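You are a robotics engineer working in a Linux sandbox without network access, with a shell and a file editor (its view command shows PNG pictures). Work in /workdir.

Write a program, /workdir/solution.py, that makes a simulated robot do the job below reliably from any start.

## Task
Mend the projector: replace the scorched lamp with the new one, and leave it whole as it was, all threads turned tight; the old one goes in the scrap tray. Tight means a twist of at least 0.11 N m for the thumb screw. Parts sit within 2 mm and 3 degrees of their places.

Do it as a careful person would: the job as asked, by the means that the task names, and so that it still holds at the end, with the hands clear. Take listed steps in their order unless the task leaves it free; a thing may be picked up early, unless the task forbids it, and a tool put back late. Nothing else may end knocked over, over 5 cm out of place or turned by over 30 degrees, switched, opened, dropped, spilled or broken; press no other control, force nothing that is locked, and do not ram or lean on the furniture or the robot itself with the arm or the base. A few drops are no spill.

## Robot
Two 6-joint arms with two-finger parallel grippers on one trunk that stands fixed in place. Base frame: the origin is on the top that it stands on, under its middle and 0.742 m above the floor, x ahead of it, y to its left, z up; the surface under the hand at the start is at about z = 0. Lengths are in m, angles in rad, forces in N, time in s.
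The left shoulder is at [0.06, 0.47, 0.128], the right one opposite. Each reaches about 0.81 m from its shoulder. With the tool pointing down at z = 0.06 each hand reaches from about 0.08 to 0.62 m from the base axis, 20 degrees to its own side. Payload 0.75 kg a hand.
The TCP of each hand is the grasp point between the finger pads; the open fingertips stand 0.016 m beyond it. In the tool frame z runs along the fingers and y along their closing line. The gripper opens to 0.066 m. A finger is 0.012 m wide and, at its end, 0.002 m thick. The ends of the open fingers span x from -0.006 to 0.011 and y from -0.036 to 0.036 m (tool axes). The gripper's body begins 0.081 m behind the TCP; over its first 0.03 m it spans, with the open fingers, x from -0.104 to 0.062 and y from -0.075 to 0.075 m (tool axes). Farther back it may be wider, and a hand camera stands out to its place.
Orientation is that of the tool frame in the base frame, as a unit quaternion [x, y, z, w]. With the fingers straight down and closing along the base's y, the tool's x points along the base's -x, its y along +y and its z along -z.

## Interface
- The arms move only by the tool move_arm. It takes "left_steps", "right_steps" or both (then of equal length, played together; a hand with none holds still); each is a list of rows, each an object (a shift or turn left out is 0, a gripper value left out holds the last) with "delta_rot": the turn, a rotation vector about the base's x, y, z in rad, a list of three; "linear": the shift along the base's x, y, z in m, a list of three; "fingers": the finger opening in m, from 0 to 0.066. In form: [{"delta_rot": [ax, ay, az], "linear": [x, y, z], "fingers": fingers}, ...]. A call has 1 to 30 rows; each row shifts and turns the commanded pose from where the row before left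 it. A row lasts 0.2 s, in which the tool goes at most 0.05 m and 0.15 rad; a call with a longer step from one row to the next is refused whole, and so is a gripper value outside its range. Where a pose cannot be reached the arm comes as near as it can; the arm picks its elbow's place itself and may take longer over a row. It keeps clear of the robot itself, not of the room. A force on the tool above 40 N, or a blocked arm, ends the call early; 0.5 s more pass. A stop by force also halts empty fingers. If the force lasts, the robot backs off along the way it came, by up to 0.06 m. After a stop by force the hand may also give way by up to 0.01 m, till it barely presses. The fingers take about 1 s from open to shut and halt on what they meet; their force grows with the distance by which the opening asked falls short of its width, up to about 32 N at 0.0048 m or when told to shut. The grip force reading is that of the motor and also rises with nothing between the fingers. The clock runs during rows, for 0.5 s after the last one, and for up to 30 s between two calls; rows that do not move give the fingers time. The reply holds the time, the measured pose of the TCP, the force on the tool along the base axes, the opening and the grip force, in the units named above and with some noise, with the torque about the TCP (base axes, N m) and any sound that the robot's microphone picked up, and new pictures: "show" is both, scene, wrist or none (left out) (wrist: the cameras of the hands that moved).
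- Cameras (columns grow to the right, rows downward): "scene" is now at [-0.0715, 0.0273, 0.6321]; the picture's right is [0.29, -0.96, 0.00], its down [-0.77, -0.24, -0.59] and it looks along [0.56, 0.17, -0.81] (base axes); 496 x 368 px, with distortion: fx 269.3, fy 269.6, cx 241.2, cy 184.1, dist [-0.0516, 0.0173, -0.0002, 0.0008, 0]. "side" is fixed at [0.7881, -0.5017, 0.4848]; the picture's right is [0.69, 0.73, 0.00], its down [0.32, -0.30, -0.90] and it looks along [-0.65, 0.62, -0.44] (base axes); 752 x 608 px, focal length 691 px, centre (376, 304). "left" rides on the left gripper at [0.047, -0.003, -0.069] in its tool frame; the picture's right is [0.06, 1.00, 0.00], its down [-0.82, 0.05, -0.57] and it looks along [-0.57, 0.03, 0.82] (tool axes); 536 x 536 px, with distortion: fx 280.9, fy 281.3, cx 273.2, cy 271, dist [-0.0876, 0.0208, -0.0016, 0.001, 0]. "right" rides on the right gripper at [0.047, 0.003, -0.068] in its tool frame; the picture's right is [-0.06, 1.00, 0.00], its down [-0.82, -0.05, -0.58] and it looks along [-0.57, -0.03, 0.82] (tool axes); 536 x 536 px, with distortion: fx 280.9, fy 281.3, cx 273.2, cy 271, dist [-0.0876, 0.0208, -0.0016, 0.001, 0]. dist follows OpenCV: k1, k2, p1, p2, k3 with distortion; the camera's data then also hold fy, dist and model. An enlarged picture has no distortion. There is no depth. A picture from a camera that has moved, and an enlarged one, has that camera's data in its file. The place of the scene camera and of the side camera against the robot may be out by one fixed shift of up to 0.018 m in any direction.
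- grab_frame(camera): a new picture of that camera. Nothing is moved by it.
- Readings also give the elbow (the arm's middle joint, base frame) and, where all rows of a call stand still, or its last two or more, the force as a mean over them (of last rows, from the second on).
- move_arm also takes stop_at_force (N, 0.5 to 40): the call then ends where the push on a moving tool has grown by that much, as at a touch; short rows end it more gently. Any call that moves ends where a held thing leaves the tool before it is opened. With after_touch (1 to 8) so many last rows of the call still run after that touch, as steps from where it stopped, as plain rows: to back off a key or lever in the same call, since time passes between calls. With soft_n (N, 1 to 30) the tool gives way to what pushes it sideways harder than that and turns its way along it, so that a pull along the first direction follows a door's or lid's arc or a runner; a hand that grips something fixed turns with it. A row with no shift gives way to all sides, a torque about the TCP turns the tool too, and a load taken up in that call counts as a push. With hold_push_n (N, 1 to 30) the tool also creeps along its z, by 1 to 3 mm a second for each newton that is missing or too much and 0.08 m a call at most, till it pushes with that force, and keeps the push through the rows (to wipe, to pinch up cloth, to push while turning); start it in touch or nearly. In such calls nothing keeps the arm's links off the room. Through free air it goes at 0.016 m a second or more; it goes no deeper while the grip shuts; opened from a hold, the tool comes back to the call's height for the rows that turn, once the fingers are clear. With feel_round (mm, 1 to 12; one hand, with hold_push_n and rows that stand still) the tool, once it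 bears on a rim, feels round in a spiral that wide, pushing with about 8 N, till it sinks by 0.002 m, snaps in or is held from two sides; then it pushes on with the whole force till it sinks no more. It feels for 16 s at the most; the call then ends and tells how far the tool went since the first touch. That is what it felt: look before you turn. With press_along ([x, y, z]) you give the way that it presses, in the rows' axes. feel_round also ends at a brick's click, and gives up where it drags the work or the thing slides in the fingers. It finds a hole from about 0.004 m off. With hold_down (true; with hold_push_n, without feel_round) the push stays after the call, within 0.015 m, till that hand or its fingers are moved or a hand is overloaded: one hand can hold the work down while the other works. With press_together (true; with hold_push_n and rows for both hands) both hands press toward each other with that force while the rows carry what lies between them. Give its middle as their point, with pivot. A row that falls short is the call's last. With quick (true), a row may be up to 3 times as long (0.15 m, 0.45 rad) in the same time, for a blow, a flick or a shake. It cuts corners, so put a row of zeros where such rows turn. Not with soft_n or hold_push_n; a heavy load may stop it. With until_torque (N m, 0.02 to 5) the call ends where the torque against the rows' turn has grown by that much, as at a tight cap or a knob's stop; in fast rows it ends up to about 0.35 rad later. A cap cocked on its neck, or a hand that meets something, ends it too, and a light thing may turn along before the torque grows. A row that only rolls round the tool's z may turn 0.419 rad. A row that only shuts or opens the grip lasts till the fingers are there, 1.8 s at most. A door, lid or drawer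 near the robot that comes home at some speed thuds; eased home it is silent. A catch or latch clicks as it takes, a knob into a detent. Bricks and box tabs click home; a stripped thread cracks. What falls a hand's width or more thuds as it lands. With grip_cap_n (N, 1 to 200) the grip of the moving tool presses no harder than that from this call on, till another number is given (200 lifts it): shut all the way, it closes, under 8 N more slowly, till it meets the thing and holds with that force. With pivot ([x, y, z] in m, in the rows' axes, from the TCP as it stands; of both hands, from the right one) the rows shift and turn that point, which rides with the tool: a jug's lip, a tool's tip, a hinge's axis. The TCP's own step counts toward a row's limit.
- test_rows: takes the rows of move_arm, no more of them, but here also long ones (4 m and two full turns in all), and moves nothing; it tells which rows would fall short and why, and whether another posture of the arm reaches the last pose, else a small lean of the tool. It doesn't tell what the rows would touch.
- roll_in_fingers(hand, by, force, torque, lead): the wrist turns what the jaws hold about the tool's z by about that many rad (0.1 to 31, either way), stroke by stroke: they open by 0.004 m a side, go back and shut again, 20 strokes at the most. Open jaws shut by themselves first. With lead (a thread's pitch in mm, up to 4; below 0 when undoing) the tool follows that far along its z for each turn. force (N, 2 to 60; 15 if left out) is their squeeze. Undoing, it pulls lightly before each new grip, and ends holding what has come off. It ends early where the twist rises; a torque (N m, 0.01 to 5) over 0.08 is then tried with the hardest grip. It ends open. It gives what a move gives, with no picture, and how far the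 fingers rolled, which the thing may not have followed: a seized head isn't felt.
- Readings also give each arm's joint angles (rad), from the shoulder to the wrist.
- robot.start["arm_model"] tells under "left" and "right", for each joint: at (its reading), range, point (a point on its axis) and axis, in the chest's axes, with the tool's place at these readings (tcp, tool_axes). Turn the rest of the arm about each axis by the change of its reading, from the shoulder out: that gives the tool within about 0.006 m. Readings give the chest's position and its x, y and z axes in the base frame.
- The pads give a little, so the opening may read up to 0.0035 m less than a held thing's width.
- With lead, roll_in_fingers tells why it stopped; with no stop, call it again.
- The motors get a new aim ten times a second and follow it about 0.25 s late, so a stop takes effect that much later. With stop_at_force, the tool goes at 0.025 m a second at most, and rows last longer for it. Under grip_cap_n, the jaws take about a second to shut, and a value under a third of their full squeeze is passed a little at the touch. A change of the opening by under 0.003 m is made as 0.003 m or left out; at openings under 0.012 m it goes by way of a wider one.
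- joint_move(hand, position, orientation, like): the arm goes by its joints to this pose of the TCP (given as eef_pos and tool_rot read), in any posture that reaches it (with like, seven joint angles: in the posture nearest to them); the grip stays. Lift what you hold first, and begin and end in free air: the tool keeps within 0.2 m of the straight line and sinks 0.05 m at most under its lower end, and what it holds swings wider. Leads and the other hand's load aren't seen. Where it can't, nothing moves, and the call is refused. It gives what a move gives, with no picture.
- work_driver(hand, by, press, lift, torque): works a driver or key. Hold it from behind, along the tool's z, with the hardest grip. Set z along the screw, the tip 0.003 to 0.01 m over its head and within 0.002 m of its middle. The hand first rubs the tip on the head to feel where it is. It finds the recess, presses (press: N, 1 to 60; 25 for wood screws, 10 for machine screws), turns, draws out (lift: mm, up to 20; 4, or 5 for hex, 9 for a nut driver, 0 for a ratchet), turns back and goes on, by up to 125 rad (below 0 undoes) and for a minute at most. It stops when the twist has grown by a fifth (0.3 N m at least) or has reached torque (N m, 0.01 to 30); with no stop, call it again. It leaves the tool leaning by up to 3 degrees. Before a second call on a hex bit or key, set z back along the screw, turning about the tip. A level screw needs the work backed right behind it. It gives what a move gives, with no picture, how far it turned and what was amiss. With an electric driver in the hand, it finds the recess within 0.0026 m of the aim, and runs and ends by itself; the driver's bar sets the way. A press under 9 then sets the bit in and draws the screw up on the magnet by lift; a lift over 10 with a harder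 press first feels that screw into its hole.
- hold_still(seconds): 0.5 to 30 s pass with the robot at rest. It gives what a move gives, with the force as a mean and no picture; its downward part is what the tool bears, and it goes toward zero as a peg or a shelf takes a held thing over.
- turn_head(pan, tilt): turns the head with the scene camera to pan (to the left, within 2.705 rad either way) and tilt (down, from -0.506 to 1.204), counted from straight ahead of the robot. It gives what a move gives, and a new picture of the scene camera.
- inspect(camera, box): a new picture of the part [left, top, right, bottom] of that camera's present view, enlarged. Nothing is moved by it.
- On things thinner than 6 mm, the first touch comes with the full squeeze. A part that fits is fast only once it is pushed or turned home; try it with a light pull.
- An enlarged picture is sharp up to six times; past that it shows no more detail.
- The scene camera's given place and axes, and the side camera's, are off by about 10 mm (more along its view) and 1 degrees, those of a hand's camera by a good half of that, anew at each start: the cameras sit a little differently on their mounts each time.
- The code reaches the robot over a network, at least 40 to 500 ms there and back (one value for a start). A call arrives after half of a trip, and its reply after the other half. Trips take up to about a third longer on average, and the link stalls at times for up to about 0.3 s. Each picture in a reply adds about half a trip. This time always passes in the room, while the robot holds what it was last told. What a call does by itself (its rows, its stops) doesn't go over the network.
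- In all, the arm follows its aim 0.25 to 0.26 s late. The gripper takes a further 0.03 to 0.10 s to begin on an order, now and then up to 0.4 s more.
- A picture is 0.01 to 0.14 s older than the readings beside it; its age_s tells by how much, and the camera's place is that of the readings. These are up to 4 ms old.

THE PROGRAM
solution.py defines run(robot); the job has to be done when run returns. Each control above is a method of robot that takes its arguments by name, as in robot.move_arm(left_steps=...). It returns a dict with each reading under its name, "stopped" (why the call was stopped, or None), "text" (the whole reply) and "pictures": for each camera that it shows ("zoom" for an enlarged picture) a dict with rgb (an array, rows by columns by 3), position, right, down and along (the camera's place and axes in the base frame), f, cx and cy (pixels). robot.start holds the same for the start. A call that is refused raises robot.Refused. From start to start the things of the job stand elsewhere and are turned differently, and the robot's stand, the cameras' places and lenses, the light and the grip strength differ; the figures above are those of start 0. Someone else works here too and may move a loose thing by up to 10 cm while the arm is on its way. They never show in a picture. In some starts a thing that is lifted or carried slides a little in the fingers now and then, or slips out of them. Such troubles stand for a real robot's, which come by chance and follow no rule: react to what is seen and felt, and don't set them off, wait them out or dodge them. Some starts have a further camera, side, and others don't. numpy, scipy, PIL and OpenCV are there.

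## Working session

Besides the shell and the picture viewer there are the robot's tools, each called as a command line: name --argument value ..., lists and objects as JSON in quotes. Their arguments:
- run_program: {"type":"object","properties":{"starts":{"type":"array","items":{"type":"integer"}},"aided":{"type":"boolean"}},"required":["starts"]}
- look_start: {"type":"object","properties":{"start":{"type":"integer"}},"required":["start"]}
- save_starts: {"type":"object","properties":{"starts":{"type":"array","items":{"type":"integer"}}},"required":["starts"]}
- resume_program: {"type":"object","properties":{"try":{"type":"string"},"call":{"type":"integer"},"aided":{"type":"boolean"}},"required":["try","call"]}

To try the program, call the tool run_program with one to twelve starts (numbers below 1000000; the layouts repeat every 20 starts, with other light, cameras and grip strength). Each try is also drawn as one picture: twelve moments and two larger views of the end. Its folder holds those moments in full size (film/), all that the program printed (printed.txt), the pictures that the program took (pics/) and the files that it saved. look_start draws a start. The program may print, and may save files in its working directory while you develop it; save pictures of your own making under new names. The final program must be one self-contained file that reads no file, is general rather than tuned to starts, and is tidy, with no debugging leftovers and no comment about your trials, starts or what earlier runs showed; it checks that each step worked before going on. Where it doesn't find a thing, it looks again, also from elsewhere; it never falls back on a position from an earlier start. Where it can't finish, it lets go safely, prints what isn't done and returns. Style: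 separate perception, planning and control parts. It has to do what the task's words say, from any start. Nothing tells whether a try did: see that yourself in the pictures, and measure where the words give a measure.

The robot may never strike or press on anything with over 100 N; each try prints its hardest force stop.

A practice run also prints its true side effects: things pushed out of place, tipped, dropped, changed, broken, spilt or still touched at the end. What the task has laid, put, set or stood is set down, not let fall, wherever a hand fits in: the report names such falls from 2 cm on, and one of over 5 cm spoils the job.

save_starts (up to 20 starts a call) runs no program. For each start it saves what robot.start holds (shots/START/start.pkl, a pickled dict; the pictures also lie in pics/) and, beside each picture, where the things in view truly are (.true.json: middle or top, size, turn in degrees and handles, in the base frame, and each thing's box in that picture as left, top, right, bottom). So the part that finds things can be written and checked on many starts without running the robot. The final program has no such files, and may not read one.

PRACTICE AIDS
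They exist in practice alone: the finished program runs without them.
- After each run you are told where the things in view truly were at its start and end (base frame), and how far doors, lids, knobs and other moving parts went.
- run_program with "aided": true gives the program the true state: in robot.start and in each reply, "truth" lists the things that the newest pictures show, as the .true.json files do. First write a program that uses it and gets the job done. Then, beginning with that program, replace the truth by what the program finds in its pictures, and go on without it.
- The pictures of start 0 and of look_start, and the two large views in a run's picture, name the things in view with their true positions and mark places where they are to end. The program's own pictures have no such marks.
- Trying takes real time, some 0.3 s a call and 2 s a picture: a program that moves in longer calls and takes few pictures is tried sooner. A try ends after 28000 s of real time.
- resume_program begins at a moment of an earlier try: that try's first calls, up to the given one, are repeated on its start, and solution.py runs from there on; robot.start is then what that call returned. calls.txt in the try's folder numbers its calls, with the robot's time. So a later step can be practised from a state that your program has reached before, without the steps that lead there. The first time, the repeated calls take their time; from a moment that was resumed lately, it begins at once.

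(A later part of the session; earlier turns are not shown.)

```bash
cd /workdir; mkdir -p v; cat > mont.py <<'E'
import sys,cv2,numpy as np
def mont(ims,cols,out,size=None,labels=None):
    ims=[cv2.imread(i) if isinstance(i,str) else i for i in ims]
    if size is None: size=(ims[0].shape[1],ims[0].shape[0])
    ims=[cv2.resize(i,size,interpolation=cv2.INTER_AREA if i.shape[1]>size[0] else cv2.INTER_CUBIC) for i in ims]
    if labels:
        for i,l in zip(ims,labels):
            cv2.putText(i,str(l),(4,16),0,0.55,(0,0,0),3);cv2.putText(i,str(l),(4,16),0,0.55,(0,255,255),1)
    while len(ims)%cols: ims.append(np.zeros_like(ims[0]))
    cv2.imwrite(out,np.vstack([np.hstack(ims[i:i+cols]) for i in range(0,len(ims),cols)]))
if __name__=='__main__':
    import os
    out=sys.argv[1];cols=int(sys.argv[2]);w=int(sys.argv[3]);fs=sys.argv[4:]
    im=cv2.imread(fs[0]);mont(fs,cols,out,(w,int(w*im.shape[0]/im.shape[1])),[os.path.basename(f)[:-4] for f in fs])
E
python3 -c "
from mont import *
mont([f'shots/{s}/pics/000_scene.png' for s in range(12)],3,'v/a.png',labels=range(12))
mont([f'shots/{s}/pics/000_scene.png' for s in range(12,20)],3,'v/b.png',labels=range(12,20))
mont([f'shots/{s}/pics/000_side.png' for s in range(6)],3,'v/c.png',(600,485),labels=range(12))
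"
```

```text
(no output)
```

View /workdir/v/a.png

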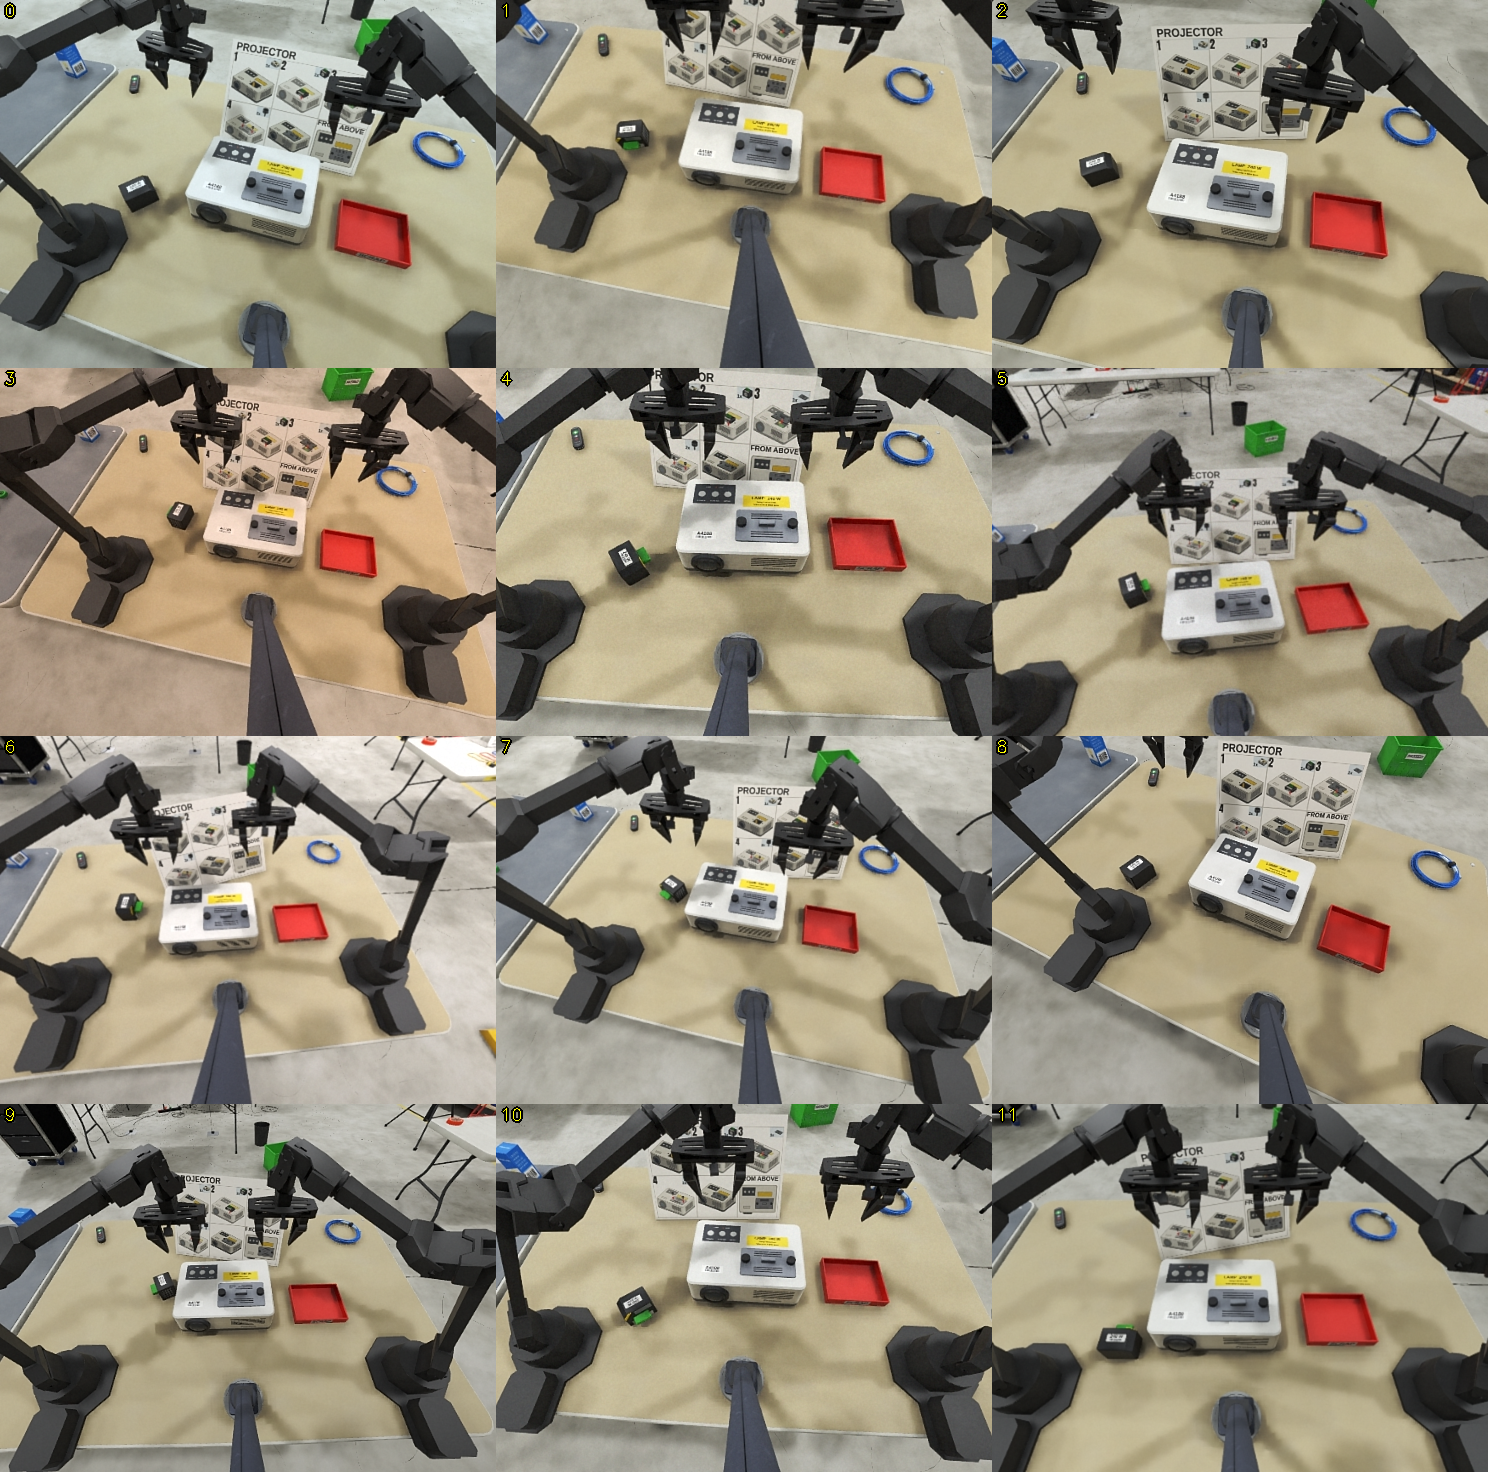

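View /workdir/v/b.png

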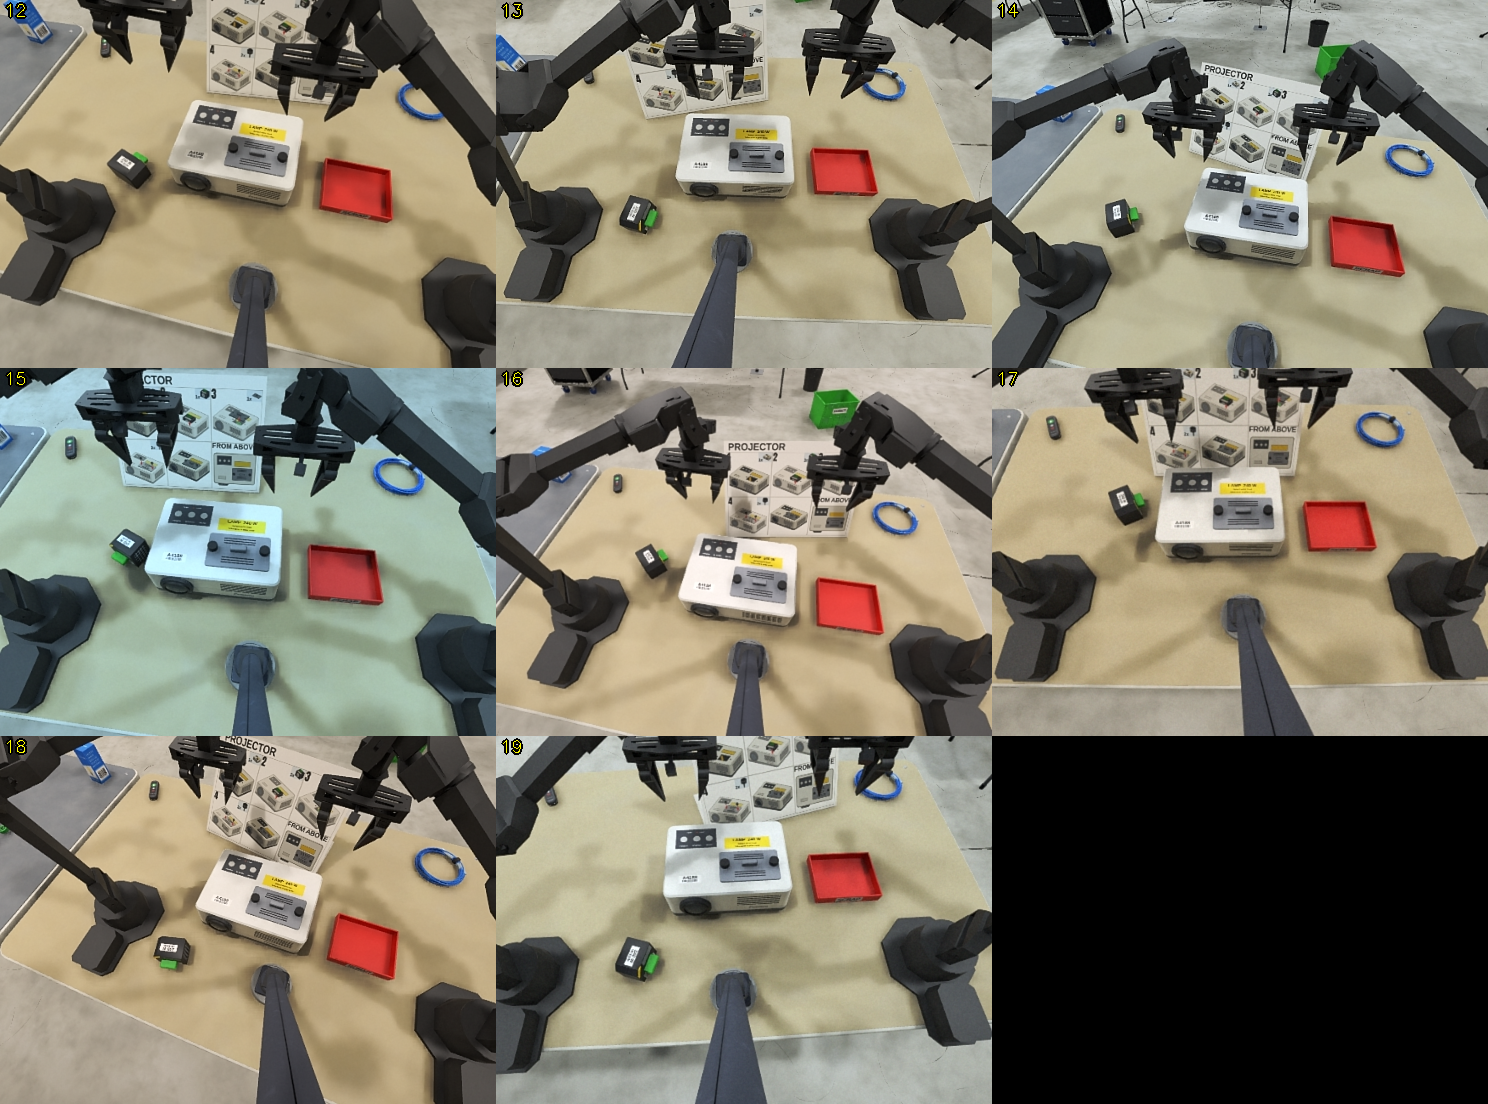

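View /workdir/v/c.png

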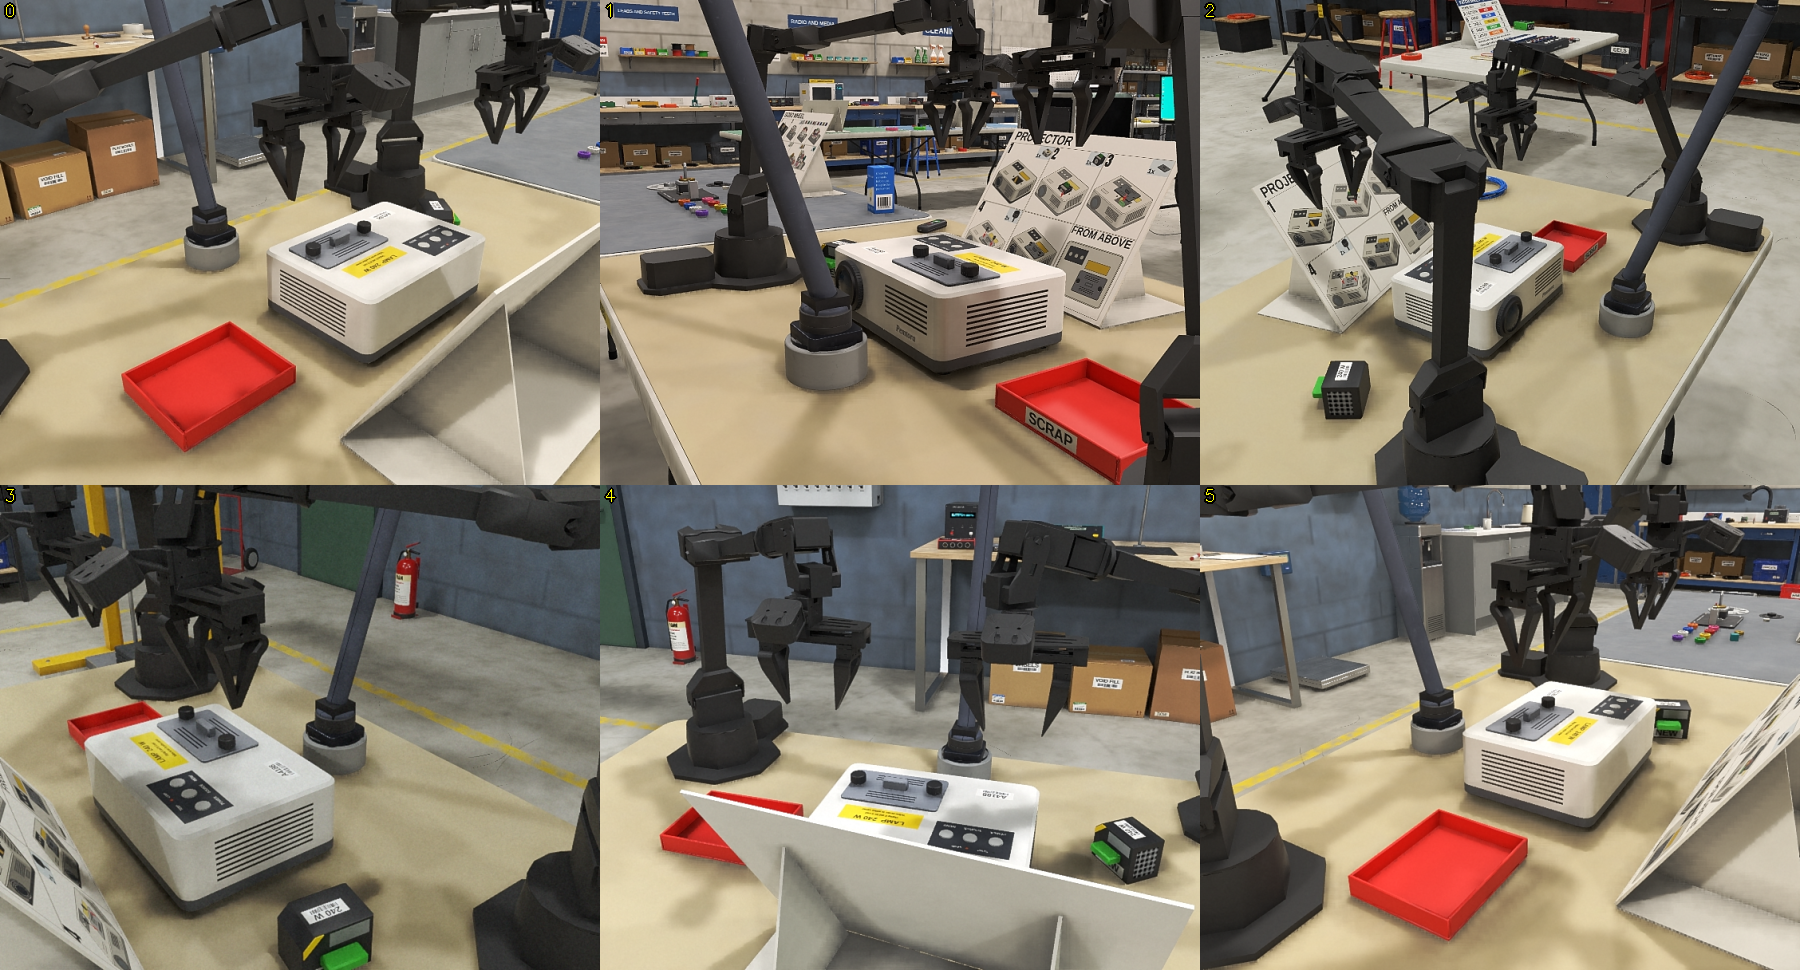

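```bash
cd /workdir; cat > solution.py <<'E'
import numpy as np
def run(robot):
    print([a for a in dir(robot) if not a.startswith('_')])
    r=robot.move_arm(left_steps=[{"linear":[0,0.03,0.005]}]*5,right_steps=[{"linear":[0,-0.04,0.005]}]*5,show="scene")
    print(r['text'])
    print({k:v for k,v in r.items() if k not in('text','pictures')})
    for box in ([215,0,385,125],[220,15,280,70],[270,20,330,75],[315,25,375,80],[220,55,280,110],[260,65,320,120],[305,70,365,125],[120,110,175,160],[190,95,330,205]):
        r=robot.inspect(camera='scene',box=box)
        print(r['text']); print({c:{a:(b if a!='rgb' else b.shape) for a,b in p.items()} for c,p in r['pictures'].items()})
E
```

```text
(no output)
```

run_program --starts '[8]' --aided true

```text
start 8: the program ran to its end; ended at 3 s after 10 calls; force stops 0; side effects: none; picture: runs/002_start8/film.png
truly, at the start (base frame, m): lamp cover middle [0.271, 0.098, 0.115], turned -90.0 degrees; new lamp middle [0.231, 0.494, 0.03], turned 162.0 degrees; thumb screw middle [0.271, 0.154, 0.113], turned -90.0 degrees; thumb screw middle [0.271, 0.042, 0.113], turned -90.0 degrees; scrap tray top [0.29, -0.16, 0.004], turned -90.0 degrees; white projector middle [0.3, 0.15, 0.054], turned -90.0 degrees; leaflet middle [0.588, 0.161, 0.133], turned -71.0 degrees; scrap tray middle [0.29, -0.16, 0.014], turned -90.0 degrees
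truly, at the end (base frame, m): lamp cover middle [0.271, 0.098, 0.115], turned -90.0 degrees; new lamp middle [0.231, 0.494, 0.03], turned 162.0 degrees; thumb screw middle [0.271, 0.154, 0.113], turned -90.0 degrees; thumb screw middle [0.271, 0.042, 0.113], turned -90.0 degrees; scrap tray top [0.29, -0.16, 0.004], turned -90.0 degrees
y of its own
{'zoom': {'position': array([-0.0851,  0.0323,  0.6215]), 'right': array([ 0.396 , -0.9183,  0.    ]), 'down': array([-0.8028, -0.3462, -0.4854]), 'along': array([ 0.4457,  0.1922, -0.8743]), 'f': 1596.6, 'cx': 190.8, 'cy': 1109.1, 'age_s': 0.022, 'rgb': (369, 496, 3)}}
6.38 times; it has an f, cx and cy of its own
{'zoom': {'position': array([-0.0851,  0.0323,  0.6215]), 'right': array([ 0.396 , -0.9183,  0.    ]), 'down': array([-0.8028, -0.3462, -0.4854]), 'along': array([ 0.4457,  0.1922, -0.8743]), 'f': 1584.7, 'cx': -134.5, 'cy': 1071.0, 'age_s': 0.045, 'rgb': (369, 496, 3)}}
6.34 times; it has an f, cx and cy of its own
{'zoom': {'position': array([-0.0851,  0.0323,  0.6215]), 'right': array([ 0.396 , -0.9182,  0.    ]), 'down': array([-0.8028, -0.3462, -0.4854]), 'along': array([ 0.4457,  0.1922, -0.8743]), 'f': 1575.4, 'cx': -424.7, 'cy': 1036.5, 'age_s': 0.036, 'rgb': (369, 496, 3)}}
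6.55 times; it has an f, cx and cy of its own
{'zoom': {'position': array([-0.0851,  0.0323,  0.6215]), 'right': array([ 0.396 , -0.9182,  0.    ]), 'down': array([-0.8028, -0.3462, -0.4854]), 'along': array([ 0.4457,  0.1922, -0.8743]), 'f': 1625.6, 'cx': 189.8, 'cy': 855.4, 'age_s': 0.026, 'rgb': (369, 496, 3)}}
6.54 times; it has an f, cx and cy of its own
{'zoom': {'position': array([-0.0851,  0.0323,  0.6215]), 'right': array([ 0.396 , -0.9182,  0.    ]), 'down': array([-0.8028, -0.3462, -0.4854]), 'along': array([ 0.4457,  0.1922, -0.8743]), 'f': 1623.1, 'cx': -74.9, 'cy': 788.9, 'age_s': 0.026, 'rgb': (369, 496, 3)}}
6.48 times; it has an f, cx and cy of its own
{'zoom': {'position': array([-0.0851,  0.0323,  0.6215]), 'right': array([ 0.396 , -0.9182,  0.    ]), 'down': array([-0.8028, -0.3462, -0.4854]), 'along': array([ 0.4457,  0.1922, -0.8743]), 'f': 1608.5, 'cx': -368.4, 'cy': 753.0, 'age_s': 0.017, 'rgb': (369, 496, 3)}}
7.23 times; it has an f, cx and cy of its own
{'zoom': {'position': array([-0.0851,  0.0323,  0.6215]), 'right': array([ 0.396 , -0.9182,  0.    ]), 'down': array([-0.8028, -0.3462, -0.4854]), 'along': array([ 0.4457,  0.1922, -0.8743]), 'f': 1794.1, 'cx': 933.4, 'cy': 543.3, 'age_s': 0.031, 'rgb': (369, 496, 3)}}
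3.32 times; it has an f, cx and cy of its own
{'zoom': {'position': array([-0.0851,  0.0323,  0.6215]), 'right': array([ 0.396 , -0.9182,  0.    ]), 'down': array([-0.8028, -0.3462, -0.4854]), 'along': array([ 0.4457,  0.1922, -0.8743]), 'f': 824.7, 'cx': 184.5, 'cy': 299.0, 'age_s': 0.032, 'rgb': (369, 496, 3)}}
```

```bash
cd /workdir; ls -R runs/002_start8 | head -80; head -c 3000 runs/002_start8/printed.txt; cat runs/002_start8/calls.txt; python3 mont.py v/a.png 3 620 runs/002_start8/pics/*zoom*.png
```

```text
runs/002_start8:
calls.txt
film
film.png
pics
printed.txt
solution.py

runs/002_start8/film:
00_0s.png
01_0s.png
02_0s.png
03_2s.png
04_2s.png
05_2s.png
06_2s.png
07_2s.png
08_2s.png
09_3s.png
10_3s.png
11_3s.png

runs/002_start8/pics:
000_left.json
000_left.png
000_right.json
000_right.png
000_scene.json
000_scene.png
000_side.json
000_side.png
001_scene.json
001_scene.png
002_zoom.json
002_zoom.png
003_zoom.json
003_zoom.png
004_zoom.json
004_zoom.png
005_zoom.json
005_zoom.png
006_zoom.json
006_zoom.png
007_zoom.json
007_zoom.png
008_zoom.json
008_zoom.png
009_zoom.json
009_zoom.png
010_zoom.json
010_zoom.png
['Refused', 'start']
t: 1.6
left_eef_pos: [0.3746, 0.5396, 0.3185]
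left_tool_rot: [-0.001, 1.0, 0.0, -0.005]
left_wrist_force: [-4.6, -1.3, -5.6]
left_torque: [0.11, -0.21, 0.04]
left_grip_width: 0.066
left_grasp_force: 0.1
left_joint angles: [-0.216, -0.073, 0.0, 1.351, -0.002, 1.874, -0.215]
left_elbow: [0.0961, 0.4779, 0.432]
right_eef_pos: [0.3019, -0.6686, 0.3446]
right_tool_rot: [0.002, 1.0, 0.003, -0.008]
right_wrist_force: [-5.2, 4.5, -6.6]
right_torque: [-0.19, -0.11, -0.05]
right_grip_width: 0.066
right_grasp_force: 0.1
right_joint angles: [-0.684, -0.072, 0.0, 1.257, -0.005, 1.972, -0.682]
right_elbow: [0.0891, -0.4941, 0.4319]
left joints allow a turn about the tool's z of: [2.793, -3.142]
right joints allow a turn about the tool's z of: [3.665, -2.269]
chest position: [-0.0001, -0.0, 0.128]
chest axes: [[1.0, 0.0, 0.0], [0.0, 1.0, 0.0], [0.0, 0.0, 1.0]]
head pan, tilt: [0.407, 1.065]
{'stopped': None, 't': 1.6, 'left_eef_pos': [0.3746, 0.5396, 0.3185], 'left_tool_rot': [-0.001, 1.0, 0.0, -0.005], 'left_wrist_force': [-4.6, -1.3, -5.6], 'left_torque': [0.11, -0.21, 0.04], 'left_grip_width': 0.066, 'left_grasp_force': 0.1, 'left_joint angles': [-0.216, -0.073, 0.0, 1.351, -0.002, 1.874, -0.215], 'left_elbow': [0.0961, 0.4779, 0.432], 'right_eef_pos': [0.3019, -0.6686, 0.3446], 'right_tool_rot': [0.002, 1.0, 0.003, -0.008], 'right_wrist_force': [-5.2, 4.5, -6.6], 'right_torque': [-0.19, -0.11, -0.05], 'right_grip_width': 0.066, 'right_grasp_force': 0.1, 'right_joint angles': [-0.684, -0.072, 0.0, 1.257, -0.005, 1.972, -0.682], 'right_elbow': [0.0891, -0.4941, 0.4319], "left joints allow a turn about the tool's z of": [2.793, -3.142], "right joints allow a turn about the tool's z of": [3.665, -2.269], 'chest position': [-0.0001, -0.0, 0.128], 'chest axes': [[1.0, 0.0, 0.0], [0.0, 1.0, 0.0], [0.0, 0.0, 1.0]], 'head pan, tilt': [0.407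, 1.065], 'truth': [{'name': 'lamp cover', 'centre': [0.271, 0.098, 0.115], 'size': [0.138, 0.084, 0.023], 'yaw': -90.0, 'tilt': 0, 'foot_top_z': [0.104, 0.127]}, {'name': 'new lamp', 'centre': [0.231, 0.494, 0.03], 'size': [0.078, 0.06, 0.077], 'yaw': 162.0, 'tilt': 90, 'foot_top_z': [0.0, 0.06]}, {'name': 'thumb screw', 'centre': [0.271, 0.154, 0.113], 'size': [0.021, 0.021, 0.031], 'yaw': -90.0, 'tilt': 0, 'foot_top_z': [0.097, 0.128]}, {'name': 'thumb screw', 'centre': [0.271, 0.042, 0.113], 'size': [0.021, 0.021, 0.031], 'yaw': -90.0, 'tilt': 0, 'foot_top_z': [0.097, 0.128]}, {'name': 'scrap tray', 'top': [0.29, -0.16, 0.004], 'size': [0.16, 0.13], 'yaw': -90.0}]}
2.82 times; it has an f, cx and cy of its own
{'zoom': {'position': array([-0.0851,  0.0323,  0.6215]), 'right': array([ 0.396 , -0.9183,  0.    ]), 'down': array([-0.8028, -0.3462, -0.4854]), 'along': array([ 0.4457,  0.1922, -0.8743]), 'f': 700.8, 'cx': 76.6, 'cy': 535.9, 'age_s': 0.031, 'rgb': (369, 496, 3)}}
6.43 times; it has an f, cx and cy of its own
{'zoom': {'position': array([-0.0851,  0.0323,  0.6215]), 'right': array([ 0.396 , -0.9181 1.6 s move_arm
2 1.7 s inspect
3 1.8 s inspect
4 1.9 s inspect
5 1.9 s inspect
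6 2.0 s inspect
7 2.1 s inspect
8 2.2 s inspect
9 2.5 s inspect
10 2.6 s inspect
```

View /workdir/v/a.png

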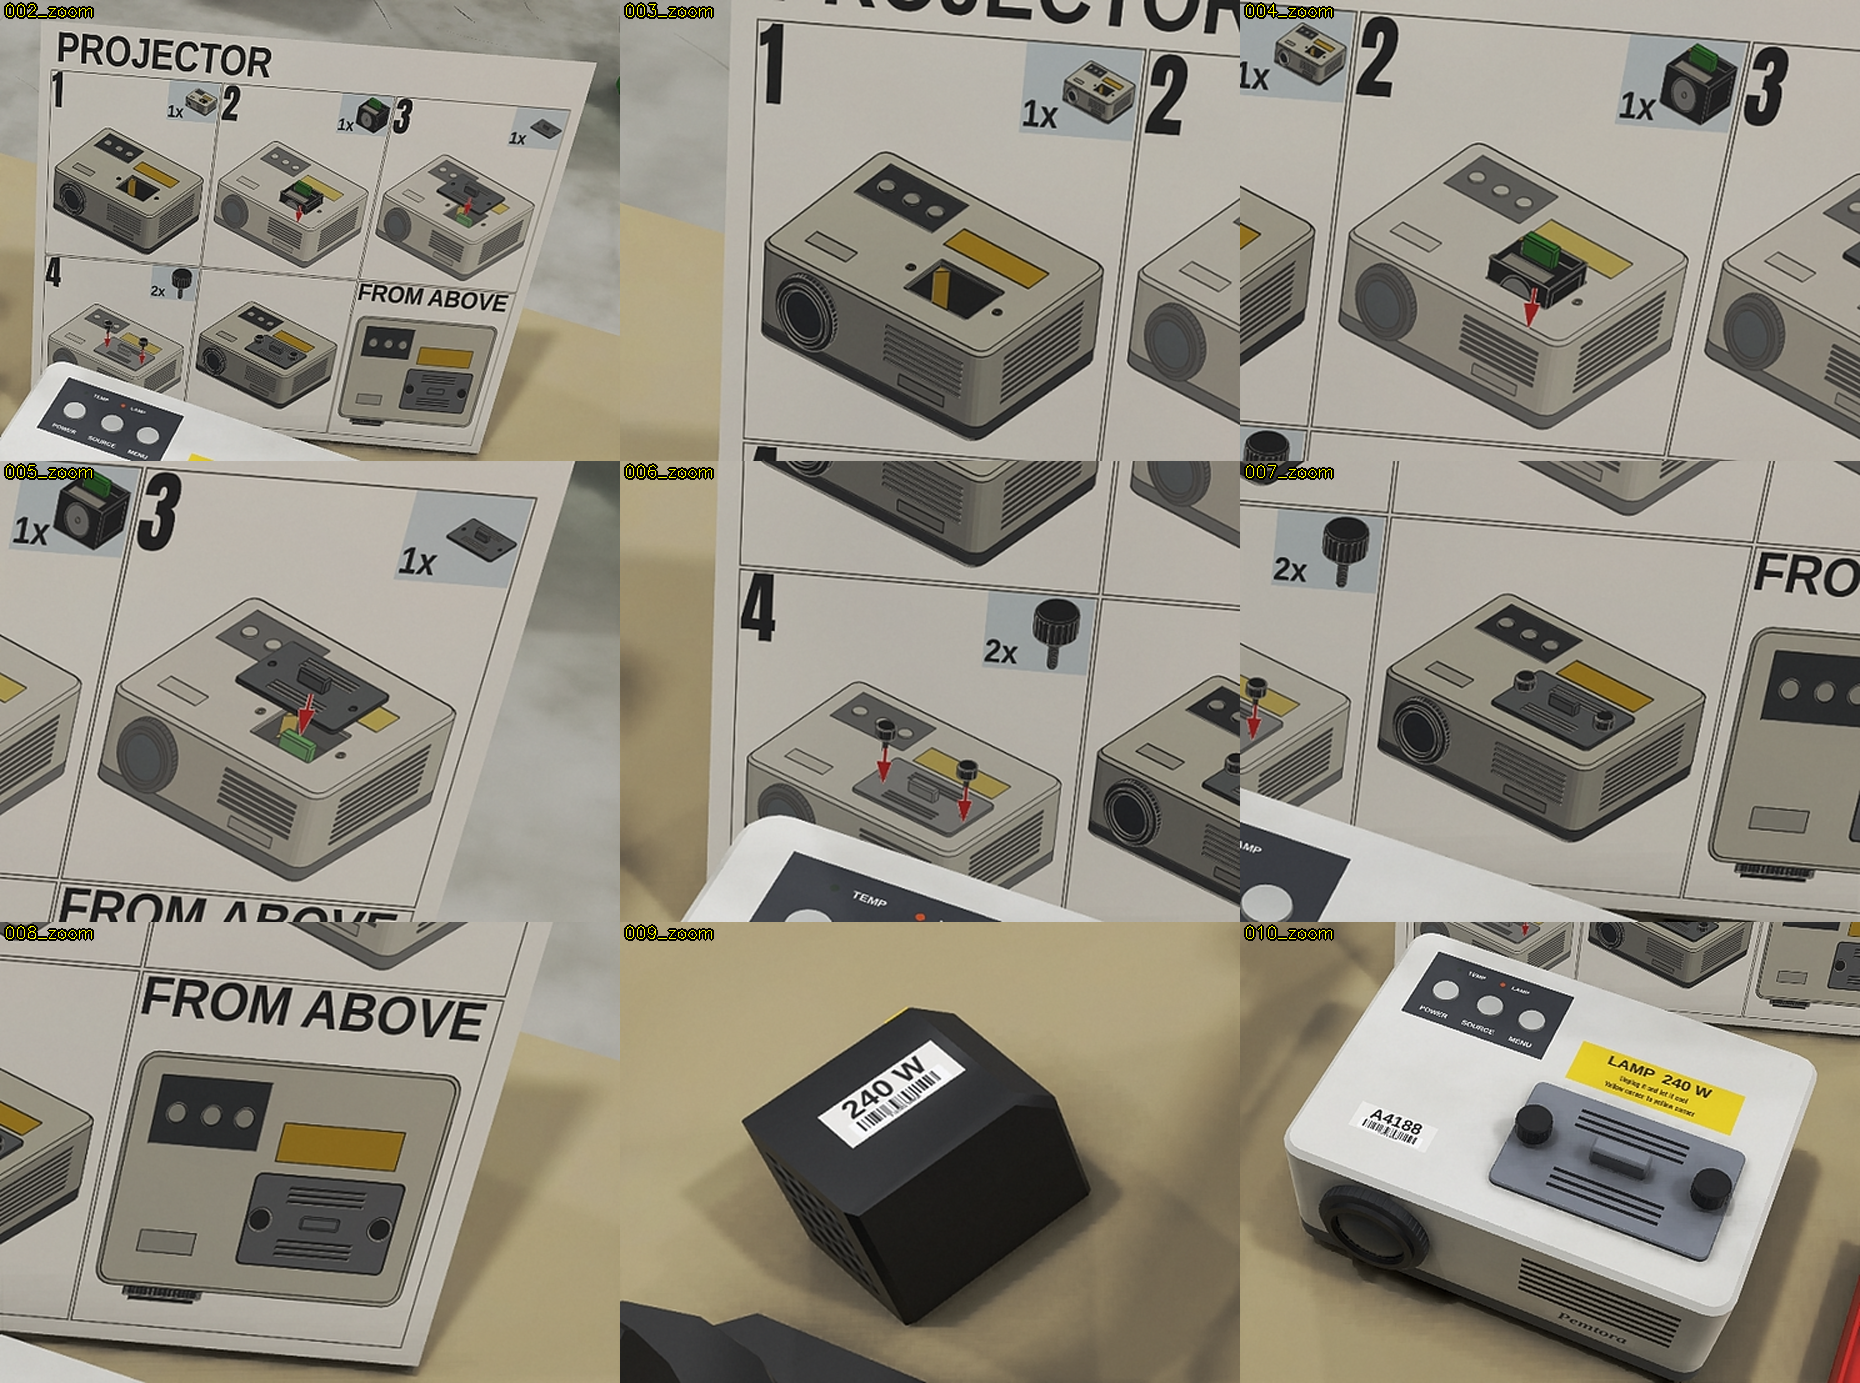

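```bash
cd /workdir
cat > solution.py <<'E'
import numpy as np, os, sys
from scipy.spatial.transform import Rotation as Rot
def run(robot):
    print(os.getcwd(), os.listdir('.'), os.path.exists('/workdir/mont.py'))
    def show(r,h):
        R=Rot.from_quat(r[h+'_tool_rot'])*Rot.from_quat([0,1,0,0]).inv()
        print(r['t'],r[h+'_eef_pos'],np.round(np.degrees(R.as_rotvec()),2),r[h+'_wrist_force'],r[h+'_torque'],r[h+'_grip_width'],r[h+'_grasp_force'],r['stopped'])
    r=robot.start
    show(r,'right');show(r,'left')
    p=np.array(r['right_eef_pos']); tgt=np.array([0.2,-0.058,0.2])
    r=robot.move_arm(left_steps=[{"linear":[0,0.03,0.0]}]*6,right_steps=[{"linear":list((tgt-p)/6)}]*6,show="both")
    show(r,'right')
    for k in range(2):
        r=robot.move_arm(right_steps=[{}]*2);show(r,'right')
    for ax in range(3):
        print('axis',ax)
        for s in [1]*6+[-1]*8+[1]*2:
            d=[0,0,0];d[ax]=0.001*s
            r=robot.move_arm(right_steps=[{"linear":d}]);show(r,'right')
    for w in (0.04,0.021,0.01,0.0):
        r=robot.move_arm(right_steps=[{"fingers":w}],show='wrist');show(r,'right')
    r=robot.move_arm(right_steps=[{"fingers":0.066}],show='wrist');show(r,'right')
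    for k in range(3):
        r=robot.move_arm(right_steps=[{"delta_rot":[0,0,0.1309]}]*4,show='wrist');show(r,'right')
    print(r['text'])
    r=robot.inspect(camera='right',box=[0,0,536,536]);print(r['text'],{c:{a:(b if a!='rgb' else b.shape) for a,b in p.items()} for c,p in r['pictures'].items()})
    r=robot.test_rows(right_steps=[{"linear":[0,0.1,0]}]*3);print(r)
E
```

```text
(no output)
```

run_program --starts '[3]' --aided true

```text
start 3: the program ran to its end; ended at 57 s after 61 calls; force stops 0; side effects: none; picture: runs/003_start3/film.png
truly, at the start (base frame, m): lamp cover middle [0.221, -0.002, 0.115], turned -90.0 degrees; new lamp middle [0.271, 0.329, 0.03], turned 171.0 degrees; thumb screw middle [0.221, 0.054, 0.113], turned -90.0 degrees; thumb screw middle [0.221, -0.058, 0.113], turned -90.0 degrees; scrap tray top [0.24, -0.26, 0.004], turned -90.0 degrees; white projector middle [0.251, 0.05, 0.054], turned -90.0 degrees; scrap tray middle [0.24, -0.26, 0.014], turned -90.0 degrees; leaflet middle [0.513, 0.073, 0.133], turned -93.0 degrees
truly, at the end (base frame, m): lamp cover middle [0.221, -0.002, 0.115], turned -90.0 degrees; new lamp middle [0.271, 0.329, 0.03], turned 171.0 degrees; thumb screw middle [0.221, 0.054, 0.113], turned -90.0 degrees; thumb screw middle [0.221, -0.058, 0.113], turned -90.0 degrees; scrap tray top [0.24, -0.26, 0.004], turned -90.0 degrees; white projector middle [0.251, 0.05, 0.054], turned -90.0 degrees; scrap tray middle [0.24, -0.26, 0.014], turned -90.0 degrees; leaflet middle [0.513, 0.073, 0.133], turned -93.0 degrees
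0.002, 1.0, 0.003, -0.005]
left_wrist_force: [6.0, -3.3, 3.3]
left_torque: [0.04, -0.2, 0.03]
left_grip_width: 0.066
left_grasp_force: 0.0
left_joint angles: [0.417, -0.291, 0.0, 1.756, 0.0, 1.689, 0.414]
left_elbow: [0.0332, 0.482, 0.432]
right_eef_pos: [0.1995, -0.0585, 0.1954]
right_tool_rot: [0.709, -0.705, 0.006, 0.013]
right_wrist_force: [0.0, 0.3, -2.0]
right_torque: [0.13, -0.16, -0.01]
right_grip_width: 0.0656
right_grasp_force: 0.1
right_joint angles: [1.243, 0.281, 0.0, 1.306, 0.002, 1.585, -0.333]
right_elbow: [0.1049, -0.3372, 0.4]
right joints allow a turn about the tool's z of: [3.316, -2.618]
chest position: [0.0002, -0.0001, 0.1281]
chest axes: [[1.0, 0.0, 0.0], [0.0, 1.0, 0.0], [0.0, 0.0, 1.0]]
head pan, tilt: [0.199, 1.115]
0.90 times; it has an f, cx and cy of its own {'zoom': {'position': array([ 0.1975, -0.1009,  0.2633]), 'right': array([-0.9985,  0.0541,  0.0103]), 'down': array([0.0507, 0.8328, 0.5513]), 'along': array([ 0.0213,  0.551 , -0.8343]), 'f': 254.0, 'cx': 274.3, 'cy': 268.9, 'age_s': 0.038, 'rgb': (536, 536, 3)}}
{'stopped': None, 'text': 'right hand would fall short: row 2, 3 (row 2: the arm is stretched; short by 0.091 m and 0.0 rad; no clear posture reaches the last pose from here)', 'right hand would fall short': 'row 2, 3 (row 2: the arm is stretched; short by 0.091 m and 0.0 rad; no clear posture reaches the last pose from here)', 'truth': [{'name': 'lamp cover', 'centre': [0.221, -0.002, 0.115], 'size': [0.138, 0.084, 0.023], 'yaw': -90.0, 'tilt': 0, 'foot_top_z': [0.104, 0.127]}, {'name': 'new lamp', 'centre': [0.271, 0.329, 0.03], 'size': [0.078, 0.06, 0.077], 'yaw': 171.0, 'tilt': 90, 'foot_top_z': [0.0, 0.06]}, {'name': 'thumb screw', 'centre': [0.221, 0.054, 0.113], 'size': [0.021, 0.021, 0.031], 'yaw': -90.0, 'tilt': 0, 'foot_top_z':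 [0.097, 0.128]}, {'name': 'thumb screw', 'centre': [0.221, -0.058, 0.113], 'size': [0.021, 0.021, 0.031], 'yaw': -90.0, 'tilt': 0, 'foot_top_z': [0.097, 0.128]}, {'name': 'scrap tray', 'top': [0.24, -0.26, 0.004], 'size': [0.16, 0.13], 'yaw': -90.0}, {'name': 'white projector', 'centre': [0.251, 0.05, 0.054], 'size': [0.29, 0.219, 0.108], 'yaw': -90.0, 'tilt': 0, 'foot_top_z': [0.0, 0.108]}, {'name': 'scrap tray', 'centre': [0.24, -0.26, 0.014], 'size': [0.17, 0.14, 0.028], 'yaw': -90.0, 'tilt': 0, 'foot_top_z': [0.0, 0.028]}, {'name': 'leaflet', 'centre': [0.513, 0.073, 0.133], 'size': [0.42, 0.193, 0.265], 'yaw': -93.0, 'tilt': 0, 'foot_top_z': [0.0, 0.265]}], 'pictures': {}}
```

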